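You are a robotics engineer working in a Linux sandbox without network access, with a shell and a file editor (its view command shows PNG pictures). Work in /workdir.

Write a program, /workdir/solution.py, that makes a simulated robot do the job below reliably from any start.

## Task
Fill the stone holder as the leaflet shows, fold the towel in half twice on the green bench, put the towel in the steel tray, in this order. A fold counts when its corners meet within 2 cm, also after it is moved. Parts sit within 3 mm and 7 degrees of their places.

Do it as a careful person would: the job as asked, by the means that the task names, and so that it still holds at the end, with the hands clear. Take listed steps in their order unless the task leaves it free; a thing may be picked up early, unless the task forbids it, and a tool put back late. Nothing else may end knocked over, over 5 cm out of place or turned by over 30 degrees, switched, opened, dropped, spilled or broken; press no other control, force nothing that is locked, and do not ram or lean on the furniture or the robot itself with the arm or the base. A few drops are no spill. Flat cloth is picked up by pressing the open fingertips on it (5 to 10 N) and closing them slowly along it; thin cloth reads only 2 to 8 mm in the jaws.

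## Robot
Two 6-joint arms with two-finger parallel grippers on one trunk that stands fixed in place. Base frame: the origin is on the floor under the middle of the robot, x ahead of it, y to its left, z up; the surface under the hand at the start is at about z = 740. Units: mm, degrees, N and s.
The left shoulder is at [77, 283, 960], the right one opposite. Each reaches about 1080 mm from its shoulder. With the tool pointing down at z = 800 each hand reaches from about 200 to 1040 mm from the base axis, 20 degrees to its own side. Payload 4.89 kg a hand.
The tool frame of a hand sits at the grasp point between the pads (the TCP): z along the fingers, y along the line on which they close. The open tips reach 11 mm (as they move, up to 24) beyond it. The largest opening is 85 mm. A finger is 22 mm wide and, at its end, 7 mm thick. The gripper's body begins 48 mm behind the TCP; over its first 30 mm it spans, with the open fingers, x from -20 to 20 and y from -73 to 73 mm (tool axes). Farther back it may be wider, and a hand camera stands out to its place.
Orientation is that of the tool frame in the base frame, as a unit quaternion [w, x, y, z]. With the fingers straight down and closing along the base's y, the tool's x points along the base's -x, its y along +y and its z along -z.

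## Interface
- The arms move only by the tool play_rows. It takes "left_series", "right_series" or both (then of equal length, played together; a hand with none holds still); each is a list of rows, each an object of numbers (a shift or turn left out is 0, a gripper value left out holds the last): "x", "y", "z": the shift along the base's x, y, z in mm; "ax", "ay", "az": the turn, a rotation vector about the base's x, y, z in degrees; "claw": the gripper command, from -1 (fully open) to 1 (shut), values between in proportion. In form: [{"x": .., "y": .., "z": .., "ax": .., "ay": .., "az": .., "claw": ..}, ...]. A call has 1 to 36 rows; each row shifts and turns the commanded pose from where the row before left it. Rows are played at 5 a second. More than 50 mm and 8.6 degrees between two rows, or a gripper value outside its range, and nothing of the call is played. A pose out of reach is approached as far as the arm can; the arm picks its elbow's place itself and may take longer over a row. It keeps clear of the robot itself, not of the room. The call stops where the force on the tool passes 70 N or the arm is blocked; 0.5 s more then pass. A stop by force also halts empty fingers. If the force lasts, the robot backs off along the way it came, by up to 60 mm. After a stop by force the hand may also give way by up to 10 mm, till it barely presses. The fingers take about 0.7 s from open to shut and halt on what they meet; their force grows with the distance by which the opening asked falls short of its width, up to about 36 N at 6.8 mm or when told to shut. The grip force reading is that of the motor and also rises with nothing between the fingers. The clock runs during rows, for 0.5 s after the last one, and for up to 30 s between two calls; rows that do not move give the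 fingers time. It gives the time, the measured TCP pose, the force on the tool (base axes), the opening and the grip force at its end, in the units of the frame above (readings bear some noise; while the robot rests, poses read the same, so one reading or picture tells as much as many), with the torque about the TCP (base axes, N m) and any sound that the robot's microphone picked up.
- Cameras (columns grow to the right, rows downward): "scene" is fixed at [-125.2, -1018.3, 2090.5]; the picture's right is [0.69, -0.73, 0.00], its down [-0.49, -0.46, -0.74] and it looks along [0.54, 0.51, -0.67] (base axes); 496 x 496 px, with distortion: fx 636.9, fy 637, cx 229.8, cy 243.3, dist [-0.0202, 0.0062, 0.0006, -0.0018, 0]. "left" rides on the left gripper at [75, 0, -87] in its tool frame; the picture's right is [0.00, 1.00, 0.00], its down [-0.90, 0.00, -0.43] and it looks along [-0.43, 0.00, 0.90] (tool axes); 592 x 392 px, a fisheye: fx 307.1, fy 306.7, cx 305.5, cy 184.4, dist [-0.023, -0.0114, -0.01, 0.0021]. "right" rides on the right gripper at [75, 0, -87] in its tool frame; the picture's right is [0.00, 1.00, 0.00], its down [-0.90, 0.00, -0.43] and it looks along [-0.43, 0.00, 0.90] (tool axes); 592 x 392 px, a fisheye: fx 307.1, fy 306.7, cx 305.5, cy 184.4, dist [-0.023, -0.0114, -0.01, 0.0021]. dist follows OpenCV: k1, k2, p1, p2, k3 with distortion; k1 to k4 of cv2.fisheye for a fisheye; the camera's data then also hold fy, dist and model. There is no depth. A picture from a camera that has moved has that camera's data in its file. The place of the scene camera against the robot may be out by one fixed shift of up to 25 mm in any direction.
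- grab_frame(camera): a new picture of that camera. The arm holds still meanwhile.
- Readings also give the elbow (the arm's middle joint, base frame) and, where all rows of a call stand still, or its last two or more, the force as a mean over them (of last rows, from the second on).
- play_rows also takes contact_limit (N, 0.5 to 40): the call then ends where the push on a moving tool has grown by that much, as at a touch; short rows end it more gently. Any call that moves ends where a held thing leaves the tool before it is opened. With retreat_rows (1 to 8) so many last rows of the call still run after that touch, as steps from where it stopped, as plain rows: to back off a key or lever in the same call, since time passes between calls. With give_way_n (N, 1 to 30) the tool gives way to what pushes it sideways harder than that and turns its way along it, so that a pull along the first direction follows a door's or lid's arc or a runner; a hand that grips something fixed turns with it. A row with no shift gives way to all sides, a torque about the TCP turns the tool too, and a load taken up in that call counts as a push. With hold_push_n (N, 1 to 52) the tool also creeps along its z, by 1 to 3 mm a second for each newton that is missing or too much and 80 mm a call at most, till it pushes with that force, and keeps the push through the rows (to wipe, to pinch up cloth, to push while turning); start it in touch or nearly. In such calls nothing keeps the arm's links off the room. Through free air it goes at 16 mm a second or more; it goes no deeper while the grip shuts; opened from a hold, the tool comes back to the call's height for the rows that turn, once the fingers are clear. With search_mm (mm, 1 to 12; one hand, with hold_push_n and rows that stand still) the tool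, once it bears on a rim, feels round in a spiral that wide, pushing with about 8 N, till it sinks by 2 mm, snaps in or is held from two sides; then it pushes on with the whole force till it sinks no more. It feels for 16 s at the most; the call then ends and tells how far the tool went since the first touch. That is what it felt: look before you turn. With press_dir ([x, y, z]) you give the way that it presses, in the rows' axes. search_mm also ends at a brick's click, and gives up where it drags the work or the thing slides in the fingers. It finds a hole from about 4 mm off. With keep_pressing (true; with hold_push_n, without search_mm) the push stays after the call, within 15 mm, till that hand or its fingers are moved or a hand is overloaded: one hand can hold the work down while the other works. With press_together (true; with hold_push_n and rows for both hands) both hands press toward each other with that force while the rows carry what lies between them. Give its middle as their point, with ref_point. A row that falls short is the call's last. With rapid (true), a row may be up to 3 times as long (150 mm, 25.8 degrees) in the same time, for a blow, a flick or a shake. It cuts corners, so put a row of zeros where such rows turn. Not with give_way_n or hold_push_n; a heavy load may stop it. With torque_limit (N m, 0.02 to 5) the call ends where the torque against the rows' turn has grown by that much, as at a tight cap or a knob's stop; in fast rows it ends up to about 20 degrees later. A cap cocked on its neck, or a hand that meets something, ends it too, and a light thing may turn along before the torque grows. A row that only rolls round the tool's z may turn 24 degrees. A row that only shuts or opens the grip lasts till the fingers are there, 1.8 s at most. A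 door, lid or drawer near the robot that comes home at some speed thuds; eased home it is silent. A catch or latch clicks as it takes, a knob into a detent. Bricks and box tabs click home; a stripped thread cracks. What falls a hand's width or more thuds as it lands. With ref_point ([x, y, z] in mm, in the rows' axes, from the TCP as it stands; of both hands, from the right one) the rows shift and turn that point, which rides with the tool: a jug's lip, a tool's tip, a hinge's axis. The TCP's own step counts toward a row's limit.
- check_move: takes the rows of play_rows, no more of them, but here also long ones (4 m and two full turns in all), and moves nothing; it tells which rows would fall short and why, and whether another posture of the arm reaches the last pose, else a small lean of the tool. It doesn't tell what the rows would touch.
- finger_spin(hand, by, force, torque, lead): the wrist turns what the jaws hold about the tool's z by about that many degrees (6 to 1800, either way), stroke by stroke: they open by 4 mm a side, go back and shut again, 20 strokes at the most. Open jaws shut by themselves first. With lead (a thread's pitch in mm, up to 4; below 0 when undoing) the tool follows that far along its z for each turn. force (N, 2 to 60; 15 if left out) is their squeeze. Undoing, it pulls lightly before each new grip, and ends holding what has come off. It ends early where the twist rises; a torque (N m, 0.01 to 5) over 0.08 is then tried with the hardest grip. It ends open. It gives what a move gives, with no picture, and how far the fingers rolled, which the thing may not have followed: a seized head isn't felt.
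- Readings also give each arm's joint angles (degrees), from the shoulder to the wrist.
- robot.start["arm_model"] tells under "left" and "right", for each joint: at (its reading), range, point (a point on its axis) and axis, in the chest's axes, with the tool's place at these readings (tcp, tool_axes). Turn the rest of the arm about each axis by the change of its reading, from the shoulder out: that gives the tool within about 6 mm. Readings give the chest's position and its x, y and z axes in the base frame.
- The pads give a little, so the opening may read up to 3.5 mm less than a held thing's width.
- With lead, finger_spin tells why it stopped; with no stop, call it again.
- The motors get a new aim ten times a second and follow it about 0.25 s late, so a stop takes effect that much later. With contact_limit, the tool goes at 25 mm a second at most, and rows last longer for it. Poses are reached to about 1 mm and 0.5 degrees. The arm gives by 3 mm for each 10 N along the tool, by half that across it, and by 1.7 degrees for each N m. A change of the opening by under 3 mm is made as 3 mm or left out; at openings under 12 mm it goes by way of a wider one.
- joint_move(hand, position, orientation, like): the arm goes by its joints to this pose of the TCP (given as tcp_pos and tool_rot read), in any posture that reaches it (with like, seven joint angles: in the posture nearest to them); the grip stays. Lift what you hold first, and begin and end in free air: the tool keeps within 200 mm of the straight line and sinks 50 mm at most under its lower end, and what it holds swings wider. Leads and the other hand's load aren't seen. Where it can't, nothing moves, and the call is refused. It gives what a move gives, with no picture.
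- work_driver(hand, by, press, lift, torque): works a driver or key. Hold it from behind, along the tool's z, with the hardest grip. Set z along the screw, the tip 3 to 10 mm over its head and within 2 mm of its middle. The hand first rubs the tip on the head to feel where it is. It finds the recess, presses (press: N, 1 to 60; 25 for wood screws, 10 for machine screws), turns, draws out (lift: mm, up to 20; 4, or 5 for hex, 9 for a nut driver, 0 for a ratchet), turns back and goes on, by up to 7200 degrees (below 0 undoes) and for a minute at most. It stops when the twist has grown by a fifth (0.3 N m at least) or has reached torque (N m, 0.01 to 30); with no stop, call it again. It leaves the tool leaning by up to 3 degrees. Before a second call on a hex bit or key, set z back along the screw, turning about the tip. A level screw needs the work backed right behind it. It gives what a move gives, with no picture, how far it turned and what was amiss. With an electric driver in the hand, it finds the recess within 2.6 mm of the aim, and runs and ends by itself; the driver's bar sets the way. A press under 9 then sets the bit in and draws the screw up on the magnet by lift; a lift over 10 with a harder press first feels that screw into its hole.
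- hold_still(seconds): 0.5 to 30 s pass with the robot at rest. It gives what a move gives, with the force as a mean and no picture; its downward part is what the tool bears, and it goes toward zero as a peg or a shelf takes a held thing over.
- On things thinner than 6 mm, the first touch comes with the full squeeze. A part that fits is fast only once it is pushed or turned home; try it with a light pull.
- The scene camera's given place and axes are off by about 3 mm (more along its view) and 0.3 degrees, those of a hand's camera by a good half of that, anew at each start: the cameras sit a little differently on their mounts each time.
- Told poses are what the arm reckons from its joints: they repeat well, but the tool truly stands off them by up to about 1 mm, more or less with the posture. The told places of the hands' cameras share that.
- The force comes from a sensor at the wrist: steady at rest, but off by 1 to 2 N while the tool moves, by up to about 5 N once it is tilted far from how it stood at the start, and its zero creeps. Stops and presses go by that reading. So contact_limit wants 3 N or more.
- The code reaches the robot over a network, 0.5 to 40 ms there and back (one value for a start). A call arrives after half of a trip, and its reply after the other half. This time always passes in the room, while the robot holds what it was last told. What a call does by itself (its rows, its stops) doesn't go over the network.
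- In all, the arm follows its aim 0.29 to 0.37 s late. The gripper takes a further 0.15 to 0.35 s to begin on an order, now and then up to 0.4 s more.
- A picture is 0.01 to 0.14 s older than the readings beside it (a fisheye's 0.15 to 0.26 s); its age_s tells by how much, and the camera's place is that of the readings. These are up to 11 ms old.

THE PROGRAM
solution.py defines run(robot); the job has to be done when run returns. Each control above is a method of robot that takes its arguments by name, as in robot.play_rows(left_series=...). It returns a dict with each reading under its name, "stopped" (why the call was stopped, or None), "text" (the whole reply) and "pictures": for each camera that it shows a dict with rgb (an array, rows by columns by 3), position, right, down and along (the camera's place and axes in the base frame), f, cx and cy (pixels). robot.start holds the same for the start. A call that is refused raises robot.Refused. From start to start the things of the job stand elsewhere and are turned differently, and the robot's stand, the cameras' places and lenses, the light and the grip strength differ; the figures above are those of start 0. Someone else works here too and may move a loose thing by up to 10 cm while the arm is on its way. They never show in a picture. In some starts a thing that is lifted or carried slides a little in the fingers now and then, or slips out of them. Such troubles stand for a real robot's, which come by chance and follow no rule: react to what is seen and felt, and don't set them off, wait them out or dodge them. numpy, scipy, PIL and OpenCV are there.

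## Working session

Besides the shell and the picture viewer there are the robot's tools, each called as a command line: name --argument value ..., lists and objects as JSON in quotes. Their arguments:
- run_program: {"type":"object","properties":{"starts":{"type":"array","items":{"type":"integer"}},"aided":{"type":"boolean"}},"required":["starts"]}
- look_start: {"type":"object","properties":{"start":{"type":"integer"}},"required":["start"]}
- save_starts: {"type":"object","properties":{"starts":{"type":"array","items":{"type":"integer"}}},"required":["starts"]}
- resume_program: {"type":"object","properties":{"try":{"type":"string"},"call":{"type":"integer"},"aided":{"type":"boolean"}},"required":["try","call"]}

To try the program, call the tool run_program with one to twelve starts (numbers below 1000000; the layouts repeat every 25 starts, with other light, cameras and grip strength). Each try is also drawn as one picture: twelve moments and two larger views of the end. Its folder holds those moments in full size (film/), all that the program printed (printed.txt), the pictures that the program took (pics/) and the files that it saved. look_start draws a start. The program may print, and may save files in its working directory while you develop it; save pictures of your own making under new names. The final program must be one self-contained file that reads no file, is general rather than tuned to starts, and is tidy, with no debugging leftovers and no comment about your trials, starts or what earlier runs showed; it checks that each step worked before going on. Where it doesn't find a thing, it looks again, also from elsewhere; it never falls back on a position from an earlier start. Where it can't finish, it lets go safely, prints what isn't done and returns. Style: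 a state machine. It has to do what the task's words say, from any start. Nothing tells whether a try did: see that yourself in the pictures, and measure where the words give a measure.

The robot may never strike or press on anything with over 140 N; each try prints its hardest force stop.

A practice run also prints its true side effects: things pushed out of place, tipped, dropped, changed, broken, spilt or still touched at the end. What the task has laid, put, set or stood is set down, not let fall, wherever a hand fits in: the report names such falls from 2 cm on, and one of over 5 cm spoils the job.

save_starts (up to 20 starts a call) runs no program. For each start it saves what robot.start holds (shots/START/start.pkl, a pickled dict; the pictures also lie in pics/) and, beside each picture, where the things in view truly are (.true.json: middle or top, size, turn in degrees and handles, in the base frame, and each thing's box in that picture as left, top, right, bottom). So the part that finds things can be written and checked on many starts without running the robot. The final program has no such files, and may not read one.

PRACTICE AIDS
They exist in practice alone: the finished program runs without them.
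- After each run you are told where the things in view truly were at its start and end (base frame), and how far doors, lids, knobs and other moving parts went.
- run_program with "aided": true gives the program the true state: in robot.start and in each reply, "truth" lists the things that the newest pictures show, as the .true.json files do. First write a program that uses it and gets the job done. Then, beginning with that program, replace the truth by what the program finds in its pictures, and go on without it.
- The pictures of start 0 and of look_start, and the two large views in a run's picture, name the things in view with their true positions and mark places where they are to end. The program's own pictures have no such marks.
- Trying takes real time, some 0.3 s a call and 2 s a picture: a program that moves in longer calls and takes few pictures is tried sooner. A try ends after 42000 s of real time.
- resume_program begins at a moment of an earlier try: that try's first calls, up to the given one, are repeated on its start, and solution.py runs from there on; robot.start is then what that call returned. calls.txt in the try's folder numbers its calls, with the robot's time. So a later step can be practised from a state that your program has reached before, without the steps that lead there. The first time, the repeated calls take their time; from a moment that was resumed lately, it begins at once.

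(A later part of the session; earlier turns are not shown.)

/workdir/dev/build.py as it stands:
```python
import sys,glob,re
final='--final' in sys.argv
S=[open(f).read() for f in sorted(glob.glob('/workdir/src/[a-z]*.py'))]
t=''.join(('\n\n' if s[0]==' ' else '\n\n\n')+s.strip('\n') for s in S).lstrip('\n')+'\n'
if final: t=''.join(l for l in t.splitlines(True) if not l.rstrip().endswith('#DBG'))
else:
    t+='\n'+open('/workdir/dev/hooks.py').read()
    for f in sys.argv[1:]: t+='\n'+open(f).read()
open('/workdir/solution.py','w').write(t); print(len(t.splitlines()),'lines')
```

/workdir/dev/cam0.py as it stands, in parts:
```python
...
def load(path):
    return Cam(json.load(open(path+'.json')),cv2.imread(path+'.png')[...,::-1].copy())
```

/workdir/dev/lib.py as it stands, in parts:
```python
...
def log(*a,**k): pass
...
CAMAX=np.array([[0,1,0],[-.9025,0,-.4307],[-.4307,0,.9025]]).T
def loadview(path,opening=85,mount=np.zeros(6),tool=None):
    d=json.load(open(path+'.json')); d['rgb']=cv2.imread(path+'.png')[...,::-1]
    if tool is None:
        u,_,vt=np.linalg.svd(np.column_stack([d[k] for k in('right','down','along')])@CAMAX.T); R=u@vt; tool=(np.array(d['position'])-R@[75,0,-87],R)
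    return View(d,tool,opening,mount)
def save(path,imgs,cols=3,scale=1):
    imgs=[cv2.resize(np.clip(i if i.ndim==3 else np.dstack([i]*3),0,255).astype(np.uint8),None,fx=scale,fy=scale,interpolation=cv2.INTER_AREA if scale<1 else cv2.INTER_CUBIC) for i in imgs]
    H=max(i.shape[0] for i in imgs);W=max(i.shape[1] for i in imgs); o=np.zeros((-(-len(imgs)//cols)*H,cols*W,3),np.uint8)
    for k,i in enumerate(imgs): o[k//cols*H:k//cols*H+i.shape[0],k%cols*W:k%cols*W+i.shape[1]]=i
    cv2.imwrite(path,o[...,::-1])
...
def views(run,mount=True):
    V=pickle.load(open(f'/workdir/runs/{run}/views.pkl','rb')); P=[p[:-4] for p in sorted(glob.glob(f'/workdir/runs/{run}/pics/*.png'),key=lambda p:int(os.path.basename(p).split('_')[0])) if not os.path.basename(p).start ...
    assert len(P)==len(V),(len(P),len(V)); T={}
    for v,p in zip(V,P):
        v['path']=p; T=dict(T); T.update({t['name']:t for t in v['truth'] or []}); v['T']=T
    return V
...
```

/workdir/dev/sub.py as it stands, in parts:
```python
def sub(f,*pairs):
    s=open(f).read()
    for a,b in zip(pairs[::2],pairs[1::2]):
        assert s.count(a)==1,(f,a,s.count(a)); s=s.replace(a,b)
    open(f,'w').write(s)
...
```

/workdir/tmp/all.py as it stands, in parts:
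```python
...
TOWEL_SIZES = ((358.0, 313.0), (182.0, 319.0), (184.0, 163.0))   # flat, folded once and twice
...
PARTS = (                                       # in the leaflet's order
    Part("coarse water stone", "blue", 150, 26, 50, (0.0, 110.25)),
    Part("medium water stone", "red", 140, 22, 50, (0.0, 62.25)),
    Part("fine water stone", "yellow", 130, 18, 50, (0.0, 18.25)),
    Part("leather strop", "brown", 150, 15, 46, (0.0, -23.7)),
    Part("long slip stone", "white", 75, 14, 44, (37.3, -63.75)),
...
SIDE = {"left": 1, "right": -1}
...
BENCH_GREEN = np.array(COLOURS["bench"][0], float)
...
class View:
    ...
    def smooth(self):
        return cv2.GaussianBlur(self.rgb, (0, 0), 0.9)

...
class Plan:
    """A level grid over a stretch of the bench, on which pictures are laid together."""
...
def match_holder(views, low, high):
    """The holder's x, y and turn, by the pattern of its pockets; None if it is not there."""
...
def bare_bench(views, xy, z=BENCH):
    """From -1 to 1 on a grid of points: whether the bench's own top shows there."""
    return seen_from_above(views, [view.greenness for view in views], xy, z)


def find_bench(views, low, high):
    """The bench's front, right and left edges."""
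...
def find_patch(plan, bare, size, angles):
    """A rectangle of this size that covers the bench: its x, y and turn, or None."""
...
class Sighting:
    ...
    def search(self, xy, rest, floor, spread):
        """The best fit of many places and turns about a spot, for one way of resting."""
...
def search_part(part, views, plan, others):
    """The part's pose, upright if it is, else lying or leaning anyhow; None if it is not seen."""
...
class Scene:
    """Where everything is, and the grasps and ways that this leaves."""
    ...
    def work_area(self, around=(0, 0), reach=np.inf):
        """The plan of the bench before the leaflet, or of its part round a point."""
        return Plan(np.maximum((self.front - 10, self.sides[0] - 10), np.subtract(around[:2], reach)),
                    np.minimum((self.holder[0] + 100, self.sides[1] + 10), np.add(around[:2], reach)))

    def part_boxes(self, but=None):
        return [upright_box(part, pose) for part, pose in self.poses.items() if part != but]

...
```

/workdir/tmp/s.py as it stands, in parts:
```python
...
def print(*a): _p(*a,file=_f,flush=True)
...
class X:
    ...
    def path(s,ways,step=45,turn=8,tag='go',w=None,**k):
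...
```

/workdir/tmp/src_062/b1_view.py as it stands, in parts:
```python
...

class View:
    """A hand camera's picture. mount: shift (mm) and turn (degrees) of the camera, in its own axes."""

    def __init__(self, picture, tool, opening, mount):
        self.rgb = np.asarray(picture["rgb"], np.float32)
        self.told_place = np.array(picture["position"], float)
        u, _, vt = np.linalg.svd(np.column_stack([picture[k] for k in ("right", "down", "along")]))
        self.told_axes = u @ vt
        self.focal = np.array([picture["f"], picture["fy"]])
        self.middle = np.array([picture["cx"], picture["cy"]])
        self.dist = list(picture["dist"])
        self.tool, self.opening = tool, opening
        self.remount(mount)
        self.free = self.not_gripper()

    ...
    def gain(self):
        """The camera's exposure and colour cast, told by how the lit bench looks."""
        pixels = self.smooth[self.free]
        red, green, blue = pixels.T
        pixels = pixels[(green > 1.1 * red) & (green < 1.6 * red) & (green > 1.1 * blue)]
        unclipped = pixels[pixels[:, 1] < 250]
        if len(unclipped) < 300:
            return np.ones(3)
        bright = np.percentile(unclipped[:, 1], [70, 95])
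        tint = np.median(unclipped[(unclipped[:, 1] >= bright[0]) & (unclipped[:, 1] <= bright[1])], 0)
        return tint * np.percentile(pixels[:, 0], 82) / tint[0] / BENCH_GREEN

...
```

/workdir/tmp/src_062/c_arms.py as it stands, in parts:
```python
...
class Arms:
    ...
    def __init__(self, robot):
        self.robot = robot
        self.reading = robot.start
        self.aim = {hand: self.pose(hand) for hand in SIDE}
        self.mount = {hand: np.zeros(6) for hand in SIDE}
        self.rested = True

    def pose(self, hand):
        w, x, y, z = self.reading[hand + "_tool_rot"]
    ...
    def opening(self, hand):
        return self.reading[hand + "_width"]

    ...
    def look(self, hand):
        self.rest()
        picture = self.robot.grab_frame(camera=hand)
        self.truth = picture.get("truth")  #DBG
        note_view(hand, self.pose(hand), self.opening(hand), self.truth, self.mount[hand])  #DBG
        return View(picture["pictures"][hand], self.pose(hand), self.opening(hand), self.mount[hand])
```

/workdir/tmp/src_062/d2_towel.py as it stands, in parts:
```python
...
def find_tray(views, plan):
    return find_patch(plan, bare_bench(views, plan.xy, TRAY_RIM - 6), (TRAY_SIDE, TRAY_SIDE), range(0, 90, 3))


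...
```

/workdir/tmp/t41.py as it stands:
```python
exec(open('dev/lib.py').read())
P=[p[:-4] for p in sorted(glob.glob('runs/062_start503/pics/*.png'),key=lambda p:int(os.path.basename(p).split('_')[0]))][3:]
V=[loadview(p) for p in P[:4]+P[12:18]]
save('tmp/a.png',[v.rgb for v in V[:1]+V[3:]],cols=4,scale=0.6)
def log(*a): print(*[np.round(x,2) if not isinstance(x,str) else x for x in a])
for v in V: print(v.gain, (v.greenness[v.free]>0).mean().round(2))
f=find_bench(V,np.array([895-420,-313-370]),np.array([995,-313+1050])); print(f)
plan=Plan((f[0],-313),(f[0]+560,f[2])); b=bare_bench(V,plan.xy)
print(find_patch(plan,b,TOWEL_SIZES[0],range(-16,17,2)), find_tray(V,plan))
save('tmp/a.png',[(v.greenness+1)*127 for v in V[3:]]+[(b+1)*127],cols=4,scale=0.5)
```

```bash
cd /workdir && export OMP_NUM_THREADS=1 && cat > tmp/t42.py <<'E'
exec(open('dev/lib.py').read())
import re
seen={}
for p in sorted(glob.glob('runs/*/pics/000_left.png')+glob.glob('shots/*/pics/*left.png')):
    k=int(re.search(r'(?:start|shots/)(\d+)',p).group(1)); seen.setdefault(k,p)
R=[]
for k,p in seen.items():
    for q in (p,p.replace('left','right')):
        if not os.path.exists(q): continue
        im=cv2.GaussianBlur(cv2.imread(q)[...,::-1].astype(np.float32),(0,0),.9)[::3,::3].reshape(-1,3)+1
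        r,g,b=im.T; m=(g*g>1.35*r*b)&(np.abs(np.log(r/b))<0.6)&(g>50)
        if m.sum()<300: print('few',q); continue
        px=im[m]; lo,hi=np.percentile(px[:,1],[60,90]); t=np.median(px[(px[:,1]>=lo)&(px[:,1]<=hi)],0)
        R.append((k,'left' in q,t[1]/t[0],t[1]/t[2],t[1]/np.sqrt(t[0]*t[2]),t[0]/t[2],t[1]))
R=np.array(R); print(len(R))
for i,n in zip(range(2,7),('g/r','g/b','geo','r/b','g')): print(n,np.percentile(R[:,i],[0,.5,2,10,50,90,98,99.5,100]))
print(R[np.argsort(R[:,2])[:8]]); print(R[np.argsort(R[:,3])[:5]]); print(R[np.argsort(R[:,4])[:5]]); print(R[np.argsort(-R[:,2])[:5]])
E
python3 tmp/t42.py
```

```text
258
g/r [1.04 1.12 1.14 1.18 1.25 1.34 1.4  1.42 1.44]
g/b [1.18 1.19 1.21 1.25 1.36 1.45 1.49 1.53 1.55]
geo [1.22 1.22 1.24 1.27 1.3  1.34 1.35 1.36 1.38]
r/b [0.86 0.87 0.88 0.96 1.09 1.21 1.26 1.32 1.5 ]
g [105.22 107.22 113.45 121.38 140.15 172.79 198.04 231.42 255.37]
[[503.     1.     1.04   1.55   1.27   1.5  147.81]
 [ 32.     0.     1.12   1.47   1.28   1.32 124.76]
 [303.     0.     1.12   1.47   1.29   1.31 121.77]
 [508.     0.     1.14   1.4    1.26   1.23 140.53]
 [437.     1.     1.14   1.37   1.25   1.21 154.82]
 [ 11.     0.     1.14   1.43   1.28   1.25 137.4 ]
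 [450.     0.     1.14   1.47   1.3    1.29 132.09]
 [ 14.     0.     1.16   1.4    1.27   1.21 152.55]]
[[248.     1.     1.25   1.18   1.22   0.94 255.37]
 [452.     0.     1.31   1.19   1.25   0.91 175.92]
 [466.     1.     1.24   1.2    1.22   0.96 183.3 ]
 [466.     0.     1.27   1.2    1.23   0.95 170.01]
 [  2.     1.     1.34   1.2    1.27   0.9  155.71]]
[[248.     1.     1.25   1.18   1.22   0.94 255.37]
 [466.     1.     1.24   1.2    1.22   0.96 183.3 ]
 [466.     0.     1.27   1.2    1.23   0.95 170.01]
 [156.     1.     1.2    1.27   1.23   1.06 218.53]
 [452.     1.     1.25   1.23   1.24   0.98 154.59]]
[[ 24.     1.     1.44   1.26   1.35   0.87 149.25]
 [248.     0.     1.42   1.24   1.32   0.87 145.36]
 [436.     1.     1.42   1.23   1.32   0.87 128.84]
 [410.     1.     1.41   1.22   1.32   0.87 123.24]
 [402.     1.     1.4    1.24   1.32   0.89 142.95]]
```

```bash
cd /workdir && export OMP_NUM_THREADS=1 && cat > tmp/t43.py <<'E'
exec(open('dev/lib.py').read())
def gain(px,old):
    red,green,blue=px.T
    if old: px=px[(green > 1.1 * red) & (green < 1.6 * red) & (green > 1.1 * blue)]
    else:
        mean=np.sqrt(red*blue); px=px[(green > 1.15*mean)&(green<1.55*mean)&(green>0.98*np.maximum(red,blue))]
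    u=px[px[:,1]<250]
    if len(u)<300: return np.ones(3)
    b=np.percentile(u[:,1],[70,95]); t=np.median(u[(u[:,1]>=b[0])&(u[:,1]<=b[1])],0)
    return t*np.percentile(px[:,0],82)/t[0]/BENCH_GREEN
rng=np.random.default_rng(0); out=[]
for run in sorted(glob.glob('runs/06[02]_*')+glob.glob('runs/051_*')):
    P=[p[:-4] for p in glob.glob(run+'/pics/*.png') if 'scene' not in p]
    for p in rng.choice(P,25,replace=False):
        v=loadview(p); px=v.smooth[v.free][::2]; a,b=gain(px,1),gain(px,0); d=np.log(b/a)
        # the same picture under an added cast
        e=[]
        for c in ([1.1,1,.9],[.9,1,1.1]):
            q=px*c; q[px>253]=255; q=np.minimum(q,255); f=np.log(gain(q,0)/c/b); e.append(np.abs(f-f.mean()).max())
        out.append((np.abs(d-d.mean()).max(),abs(d.mean()),*e,p))
A=np.array([o[:4] for o in out]); print(len(A)); print(np.percentile(A,[50,90,97,99,100],axis=0).T.round(3)*100)
for k in range(4): print([(o[4][5:].replace('/pics',''),round(float(o[k]),2)) for o in sorted([o for o in out if '503' not in o[4].split('/')[1]],key=lambda o:-o[k])[:5]])
E
python3 tmp/t43.py
```

```text
900
[[ 0.   0.2  0.6 20.4 21.9]
 [ 0.1  1.   4.4  9.1 66.7]
 [ 0.   0.1  0.5  2.7 31.8]
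 [ 0.   0.1  0.5  1.5 44.2]]
[('060_start464/463_right', 0.03), ('051_start453/258_right', 0.02), ('051_start450/291_right', 0.02), ('051_start452/402_left', 0.02), ('062_start505/384_left', 0.01)]
[('062_start505/297_right', 0.67), ('051_start452/491_right', 0.45), ('051_start452/402_left', 0.43), ('051_start453/258_right', 0.28), ('062_start505/384_left', 0.19)]
[('051_start453/258_right', 0.02), ('051_start450/291_right', 0.02), ('060_start464/463_right', 0.01), ('051_start453/493_right', 0.01), ('051_start452/029_right', 0.01)]
[('051_start452/358_right', 0.44), ('060_start463/203_right', 0.3), ('051_start437/312_right', 0.28), ('060_start463/029_right', 0.27), ('051_start437/265_right', 0.04)]
```

```bash
cd /workdir && export OMP_NUM_THREADS=1 && cat > tmp/t44.py <<'E'
exec(open('tmp/t43.py').read().split('rng=')[0])
I=[]
for n in ('062_start505/297_right','051_start452/491_right','051_start452/402_left','051_start453/258_right','051_start452/358_right','060_start463/203_right'):
    v=loadview('runs/'+n.replace('/','/pics/')); px=v.smooth[v.free]; print(n,gain(px,1),gain(px,0))
    r,g,b=np.moveaxis(v.smooth,2,0); m=np.sqrt(r*b); new=(g>1.15*m)&(g<1.55*m)&(g>.98*np.maximum(r,b)); old=(g>1.1*r)&(g<1.6*r)&(g>1.1*b)
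    im=v.rgb.copy(); im[new&~old&v.free]=(255,0,255); im[old&~new&v.free]=(0,255,255); I.append(im)
save('tmp/a.png',I,cols=3,scale=.7)
E
python3 tmp/t44.py
```

```text
062_start505/297_right [1.16 1.2  1.25] [2.26 2.35 2.44]
051_start452/491_right [1.04 1.07 1.15] [0.67 0.67 0.73]
051_start452/402_left [0.97 0.95 1.01] [0.62 0.62 0.66]
051_start453/258_right [1.15 1.09 1.03] [0.88 0.81 0.79]
051_start452/358_right [1.21 1.22 1.34] [1.18 1.2  1.31]
060_start463/203_right [1.07 1.08 1.03] [1.07 1.08 1.03]
```

View /workdir/tmp/a.png

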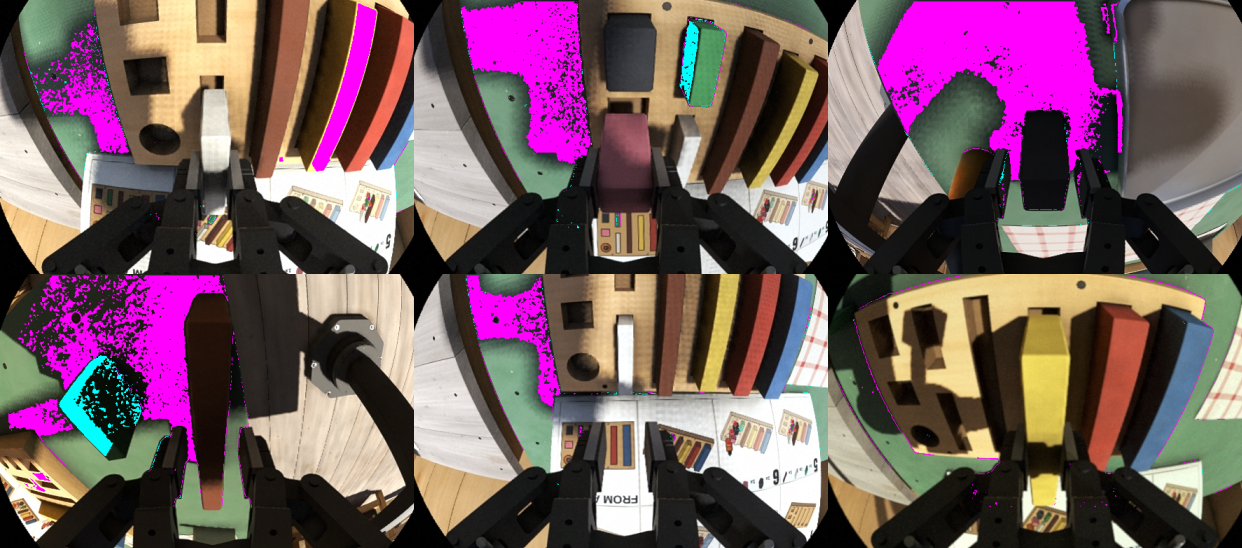

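```bash
cd /workdir && export OMP_NUM_THREADS=1 && cat > tmp/e.py <<'E'
exec(open('dev/sub.py').read())
sub('src/b1_view.py',
'''class View:
''','''def colour_cast(picture):
    """How a camera leans to red or to blue, told by a picture that is mostly of the bench."""
    red, green, blue = np.reshape(picture["rgb"], (-1, 3)).T + 1.0
    bench = (green ** 2 > 1.35 * red * blue) & (red < 1.9 * blue) & (green > 60)
    warmth = np.median(red[bench] / blue[bench]) / 1.08 if bench.sum() > 3000 else 1.0
    return warmth ** np.array([0.5, 0, -0.5])


class View:
''',
'opening, mount):\n        self.rgb','opening, mount, cast):\n        self.rgb',
'self.tool, self.opening = tool, opening','self.tool, self.opening, self.cast = tool, opening, cast',
'''        red, green, blue = pixels.T
        pixels = pixels[(green > 1.1''','''        red, green, blue = (pixels / self.cast).T
        pixels = pixels[(green > 1.1''',
'            return np.ones(3)\n','            return self.cast\n')
sub('src/c_arms.py',
'''        self.rested = True

    def pose''','''        self.cast = {hand: colour_cast(robot.start["pictures"][hand]) for hand in SIDE}
        self.rested = True

    def pose''',
'self.opening(hand), self.mount[hand])\n\n','self.opening(hand), self.mount[hand], self.cast[hand])\n\n')
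s=open('dev/lib.py').read()
s=s.replace("    return View(d,tool,opening,mount)","    return View(d,tool,opening,mount,colour_cast({'rgb':cv2.imread(os.path.dirname(path)+'/000_'+path.rsplit('_',1)[1]+'.png')[...,::-1]}))")
open('dev/lib.py','w').write(s)
E
python3 tmp/e.py; tail -8 src/c_arms.py; cat > tmp/t45.py <<'E'
exec(open('dev/lib.py').read())
import re
seen={}
for p in sorted(glob.glob('runs/*/pics/000_left.png')+glob.glob('shots/*/pics/*left.png')):
    k=int(re.search(r'(?:start|shots/)(\d+)',p).group(1)); seen.setdefault(k,p)
W=[colour_cast({'rgb':cv2.imread(q)[...,::-1]})[0]**2 for p in seen.values() for q in (p,p.replace('left','right'))]
print(np.percentile(W,[0,2,10,50,90,98,100]),sum(w==1 for w in W))
rng=np.random.default_rng(0); out=[]
for run in sorted(glob.glob('runs/06[02]_*')+glob.glob('runs/051_*')):
    P=[p[:-4] for p in glob.glob(run+'/pics/*.png') if 'scene' not in p]
    for p in rng.choice(P,25,replace=False):
        v=loadview(p); b=v.gain; del v.gain; c=v.cast; v.cast=np.ones(3); a=v.gain; d=np.log(b/a)
        out.append((np.abs(d-d.mean()).max(),abs(d.mean()),p,a,b,c[0]**2))
A=np.array([o[:2] for o in out]); print(np.percentile(A,[50,90,97,99,100],axis=0).T*100)
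for k in range(2):
    for o in sorted([o for o in out if '503' not in o[2].split('/')[1]],key=lambda o:-o[k])[:6]: print(o[2][5:],o[3],o[4],round(o[5],2))
E
python3 tmp/t45.py; python3 tmp/t41.py | tail -10
```

```text
    def look(self, hand):
        self.rest()
        picture = self.robot.grab_frame(camera=hand)
        self.truth = picture.get("truth")  #DBG
        note_view(hand, self.pose(hand), self.opening(hand), self.truth, self.mount[hand])  #DBG
        return View(picture["pictures"][hand], self.pose(hand), self.opening(hand), self.mount[hand], self.cast[hand])


[0.8  0.81 0.88 1.01 1.12 1.16 1.39] 0
[[ 0.01  0.12  0.53 20.39 21.96]
 [ 0.07  0.72  3.43  8.46 52.14]]
060_start464/pics/463_right [0.42 0.41 0.4 ] [0.69 0.65 0.67] 0.94
051_start450/pics/291_right [0.98 0.86 0.76] [0.89 0.81 0.7 ] 1.19
062_start505/pics/384_left [1.11 1.15 1.23] [0.94 0.97 1.02] 0.85
051_start452/pics/491_right [1.04 1.07 1.15] [0.62 0.63 0.69] 0.84
051_start452/pics/029_right [0.9  0.91 0.98] [0.82 0.83 0.91] 0.84
051_start452/pics/402_left [0.97 0.95 1.01] [0.8  0.8  0.84] 0.91
051_start452/pics/491_right [1.04 1.07 1.15] [0.62 0.63 0.69] 0.84
060_start464/pics/463_right [0.42 0.41 0.4 ] [0.69 0.65 0.67] 0.94
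051_start452/pics/402_left [0.97 0.95 1.01] [0.8  0.8  0.84] 0.91
062_start505/pics/384_left [1.11 1.15 1.23] [0.94 0.97 1.02] 0.85
051_start453/pics/258_right [1.15 1.09 1.03] [1.01 0.94 0.89] 1.05
051_start452/pics/029_right [0.9  0.91 0.98] [0.82 0.83 0.91] 0.84
[1.26 1.01 0.85] 0.37
[1.29 1.03 0.88] 0.35
[1.35 1.08 0.92] 0.38
[1.36 1.08 0.92] 0.41
[1.29 1.02 0.86] 0.39
[1.24 0.99 0.84] 0.35
(np.float64(576.0), np.float64(-570.0), np.float64(630.0))
patch [358. 313.] 0.96 [804.  31.   0.]
patch [235. 235.] 0.93 [912. 381.  21.]
[804.  31.   0.] [912. 381.  21.]
```

```bash
cd /workdir && export OMP_NUM_THREADS=1 && cat > tmp/t46.py <<'E'
exec(open('dev/lib.py').read())
def lv(path,c):
    d=json.load(open(path+'.json')); f=lambda p:np.minimum(np.where((i:=cv2.imread(p)[...,::-1])>253,255,i*c),255).round()
    d['rgb']=f(path+'.png'); u,_,vt=np.linalg.svd(np.column_stack([d[k] for k in('right','down','along')])@CAMAX.T); R=u@vt
    return View(d,(np.array(d['position'])-R@[75,0,-87],R),85,np.zeros(6),colour_cast({'rgb':f(os.path.dirname(path)+'/000_'+path.rsplit('_',1)[1]+'.png')}))
for k in sys.argv[1:]:
    run=f'runs/062_start{k}'; P=[p[:-4] for p in sorted(glob.glob(run+'/pics/*.png'),key=lambda p:int(os.path.basename(p).split('_')[0]))][3:]
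    ref=None
    for want in (None,1.45,0.70):
        V=[]
        for p in P[:4]+P[12:18]:
            w=colour_cast({'rgb':cv2.imread(run+'/pics/000_'+p.rsplit('_',1)[1]+'.png')[...,::-1]})[0]**2
            V.append(lv(p,((want or w)/w)**np.array([.5,0,-.5])))
        sc=Scene(); sc.holder=match_holder(V[:4],(700,-650),(1150,100))
        sc.front,*sc.sides=find_bench(V,sc.holder[:2]-(420,370),sc.holder[:2]+(100,1050)); plan=Plan((sc.front,sc.holder[1]),(sc.front+560,sc.sides[1]))
        tw=find_patch(plan,bare_bench(V,plan.xy),TOWEL_SIZES[0],range(-16,17,2)); tr=find_tray(V,plan); res=[]
        for part in PARTS:
            pose=search_part(part,V,sc.work_area(),sc.part_boxes())
            if pose is not None: sc.poses[part]=pose
            res.append(pose[0] if pose else np.full(3,np.nan))
        res=np.array(res); ref=res if ref is None else ref
        print(k,want,round(V[0].cast[0]**2,2),round(V[-1].cast[0]**2,2),sc.front,tw,tr,np.linalg.norm(res-ref,axis=1).round(0),flush=True)
E
(timeout 560 python3 tmp/t46.py 500 503 505 509 > tmp/o1.txt 2>&1 &  timeout 560 python3 tmp/t46.py 501 507 508 511 > tmp/o2.txt 2>&1; wait); cat tmp/o1.txt tmp/o2.txt | cut -c1-170; sed -n '/^def stripes/,/^def /p' src/d2_towel.py
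```

```text
500 None 1.09 1.09 625.0 [857.  78.   0.] [975. 394.   0.] [0. 0. 0. 0. 0. 0. 0. 0. 0.]
500 1.45 1.45 1.45 625.0 [857.  78.   0.] [975. 394.   0.] [0. 0. 0. 0. 0. 0. 0. 0. 0.]
500 0.7 0.7 0.7 625.0 [857.  78.   0.] [975. 394.   0.] [0. 0. 0. 0. 0. 0. 0. 0. 0.]
503 None 1.07 1.39 577.0 [803.  30.   0.] [913. 380.  21.] [0. 0. 0. 0. 0. 0. 0. 0. 0.]
503 1.45 1.45 1.45 577.0 [803.  30.   0.] [913. 380.  21.] [0. 0. 0. 0. 0. 0. 0. 0. 0.]
503 0.7 0.7 0.7 577.0 [805.  30.   0.] [913. 380.  21.] [0. 0. 0. 0. 0. 0. 0. 0. 0.]
505 None 0.86 0.85 625.0 [857. 128.   0.] [919. 450.   9.] [0. 0. 0. 0. 0. 0. 0. 0. 0.]
505 1.45 1.44 1.44 625.0 [855. 126.   0.] [919. 450.   9.] [ 0. nan  0.  0.  0.  0.  0.  0.  0.]
505 0.7 0.7 0.7 625.0 [857. 128.   0.] [919. 450.   9.] [0. 2. 0. 0. 0. 0. 0. 0. 0.]
509 None 1.08 1.02 581.0 [791.  70.   8.] [925. 396.  72.] [0. 0. 0. 0. 0. 0. 0. 0. 0.]
509 1.45 1.44 1.45 581.0 [791.  70.   8.] [925. 396.  72.] [0. 0. 0. 0. 0. 0. 0. 0. 0.]
509 0.7 0.7 0.7 581.0 [791.  70.   8.] [925. 396.  72.] [0. 0. 0. 0. 0. 0. 0. 0. 0.]
501 None 1.09 1.03 573.0 [803.  80.   0.] [901. 448.  12.] [0. 0. 0. 0. 0. 0. 0. 0. 0.]
501 1.45 1.45 1.44 573.0 [803.  80.   0.] [901. 448.  12.] [0. 0. 0. 0. 0. 0. 0. 0. 0.]
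501 0.7 0.7 0.7 573.0 [803.  80.   0.] [901. 448.  12.] [0. 4. 0. 0. 0. 0. 0. 0. 0.]
507 None 0.93 0.92 575.0 [829. 108.   2.] [809. 442.  63.] [0. 0. 0. 0. 0. 0. 0. 0. 0.]
507 1.45 1.45 1.44 575.0 [829. 108.   2.] [809. 442.  63.] [0. 0. 0. 0. 0. 1. 0. 0. 0.]
507 0.7 0.7 0.7 575.0 [829. 108.   2.] [811. 444.  63.] [0. 0. 0. 0. 0. 0. 0. 0. 0.]
508 None 1.14 1.09 577.0 [803. -20.   0.] [877. 326.  78.] [0. 0. 0. 0. 0. 0. 0. 0. 0.]
508 1.45 1.45 1.45 577.0 [803. -20.   0.] [877. 326.  78.] [0. 0. 0. 0. 0. 0. 0. 0. 0.]
508 0.7 0.7 0.7 577.0 [805. -20.   0.] [877. 326.  78.] [1. 0. 8. 8. 0. 0. 0. 0. 0.]
511 None 0.97 0.97 581.0 [805.  -8.   0.] [921. 358.  78.] [0. 0. 0. 0. 0. 0. 0. 0. 0.]
511 1.45 1.45 1.44 581.0 [807.  -8.   0.] [921. 358.  78.] [0. 0. 0. 0. 0. 0. 0. 0. 0.]
511 0.7 0.7 0.7 581.0 [805.  -8.   0.] [921. 358.  78.] [0. 0. 0. 0. 0. 0. 0. 0. 0.]
def stripes(views, plan):
    """Where on the plan the towel's red stripes show."""
    redness = [view.balanced[0] - view.balanced[1] for view in views]
    return seen_from_above(views, redness, plan.xy, BENCH + 10) > 0.17
```

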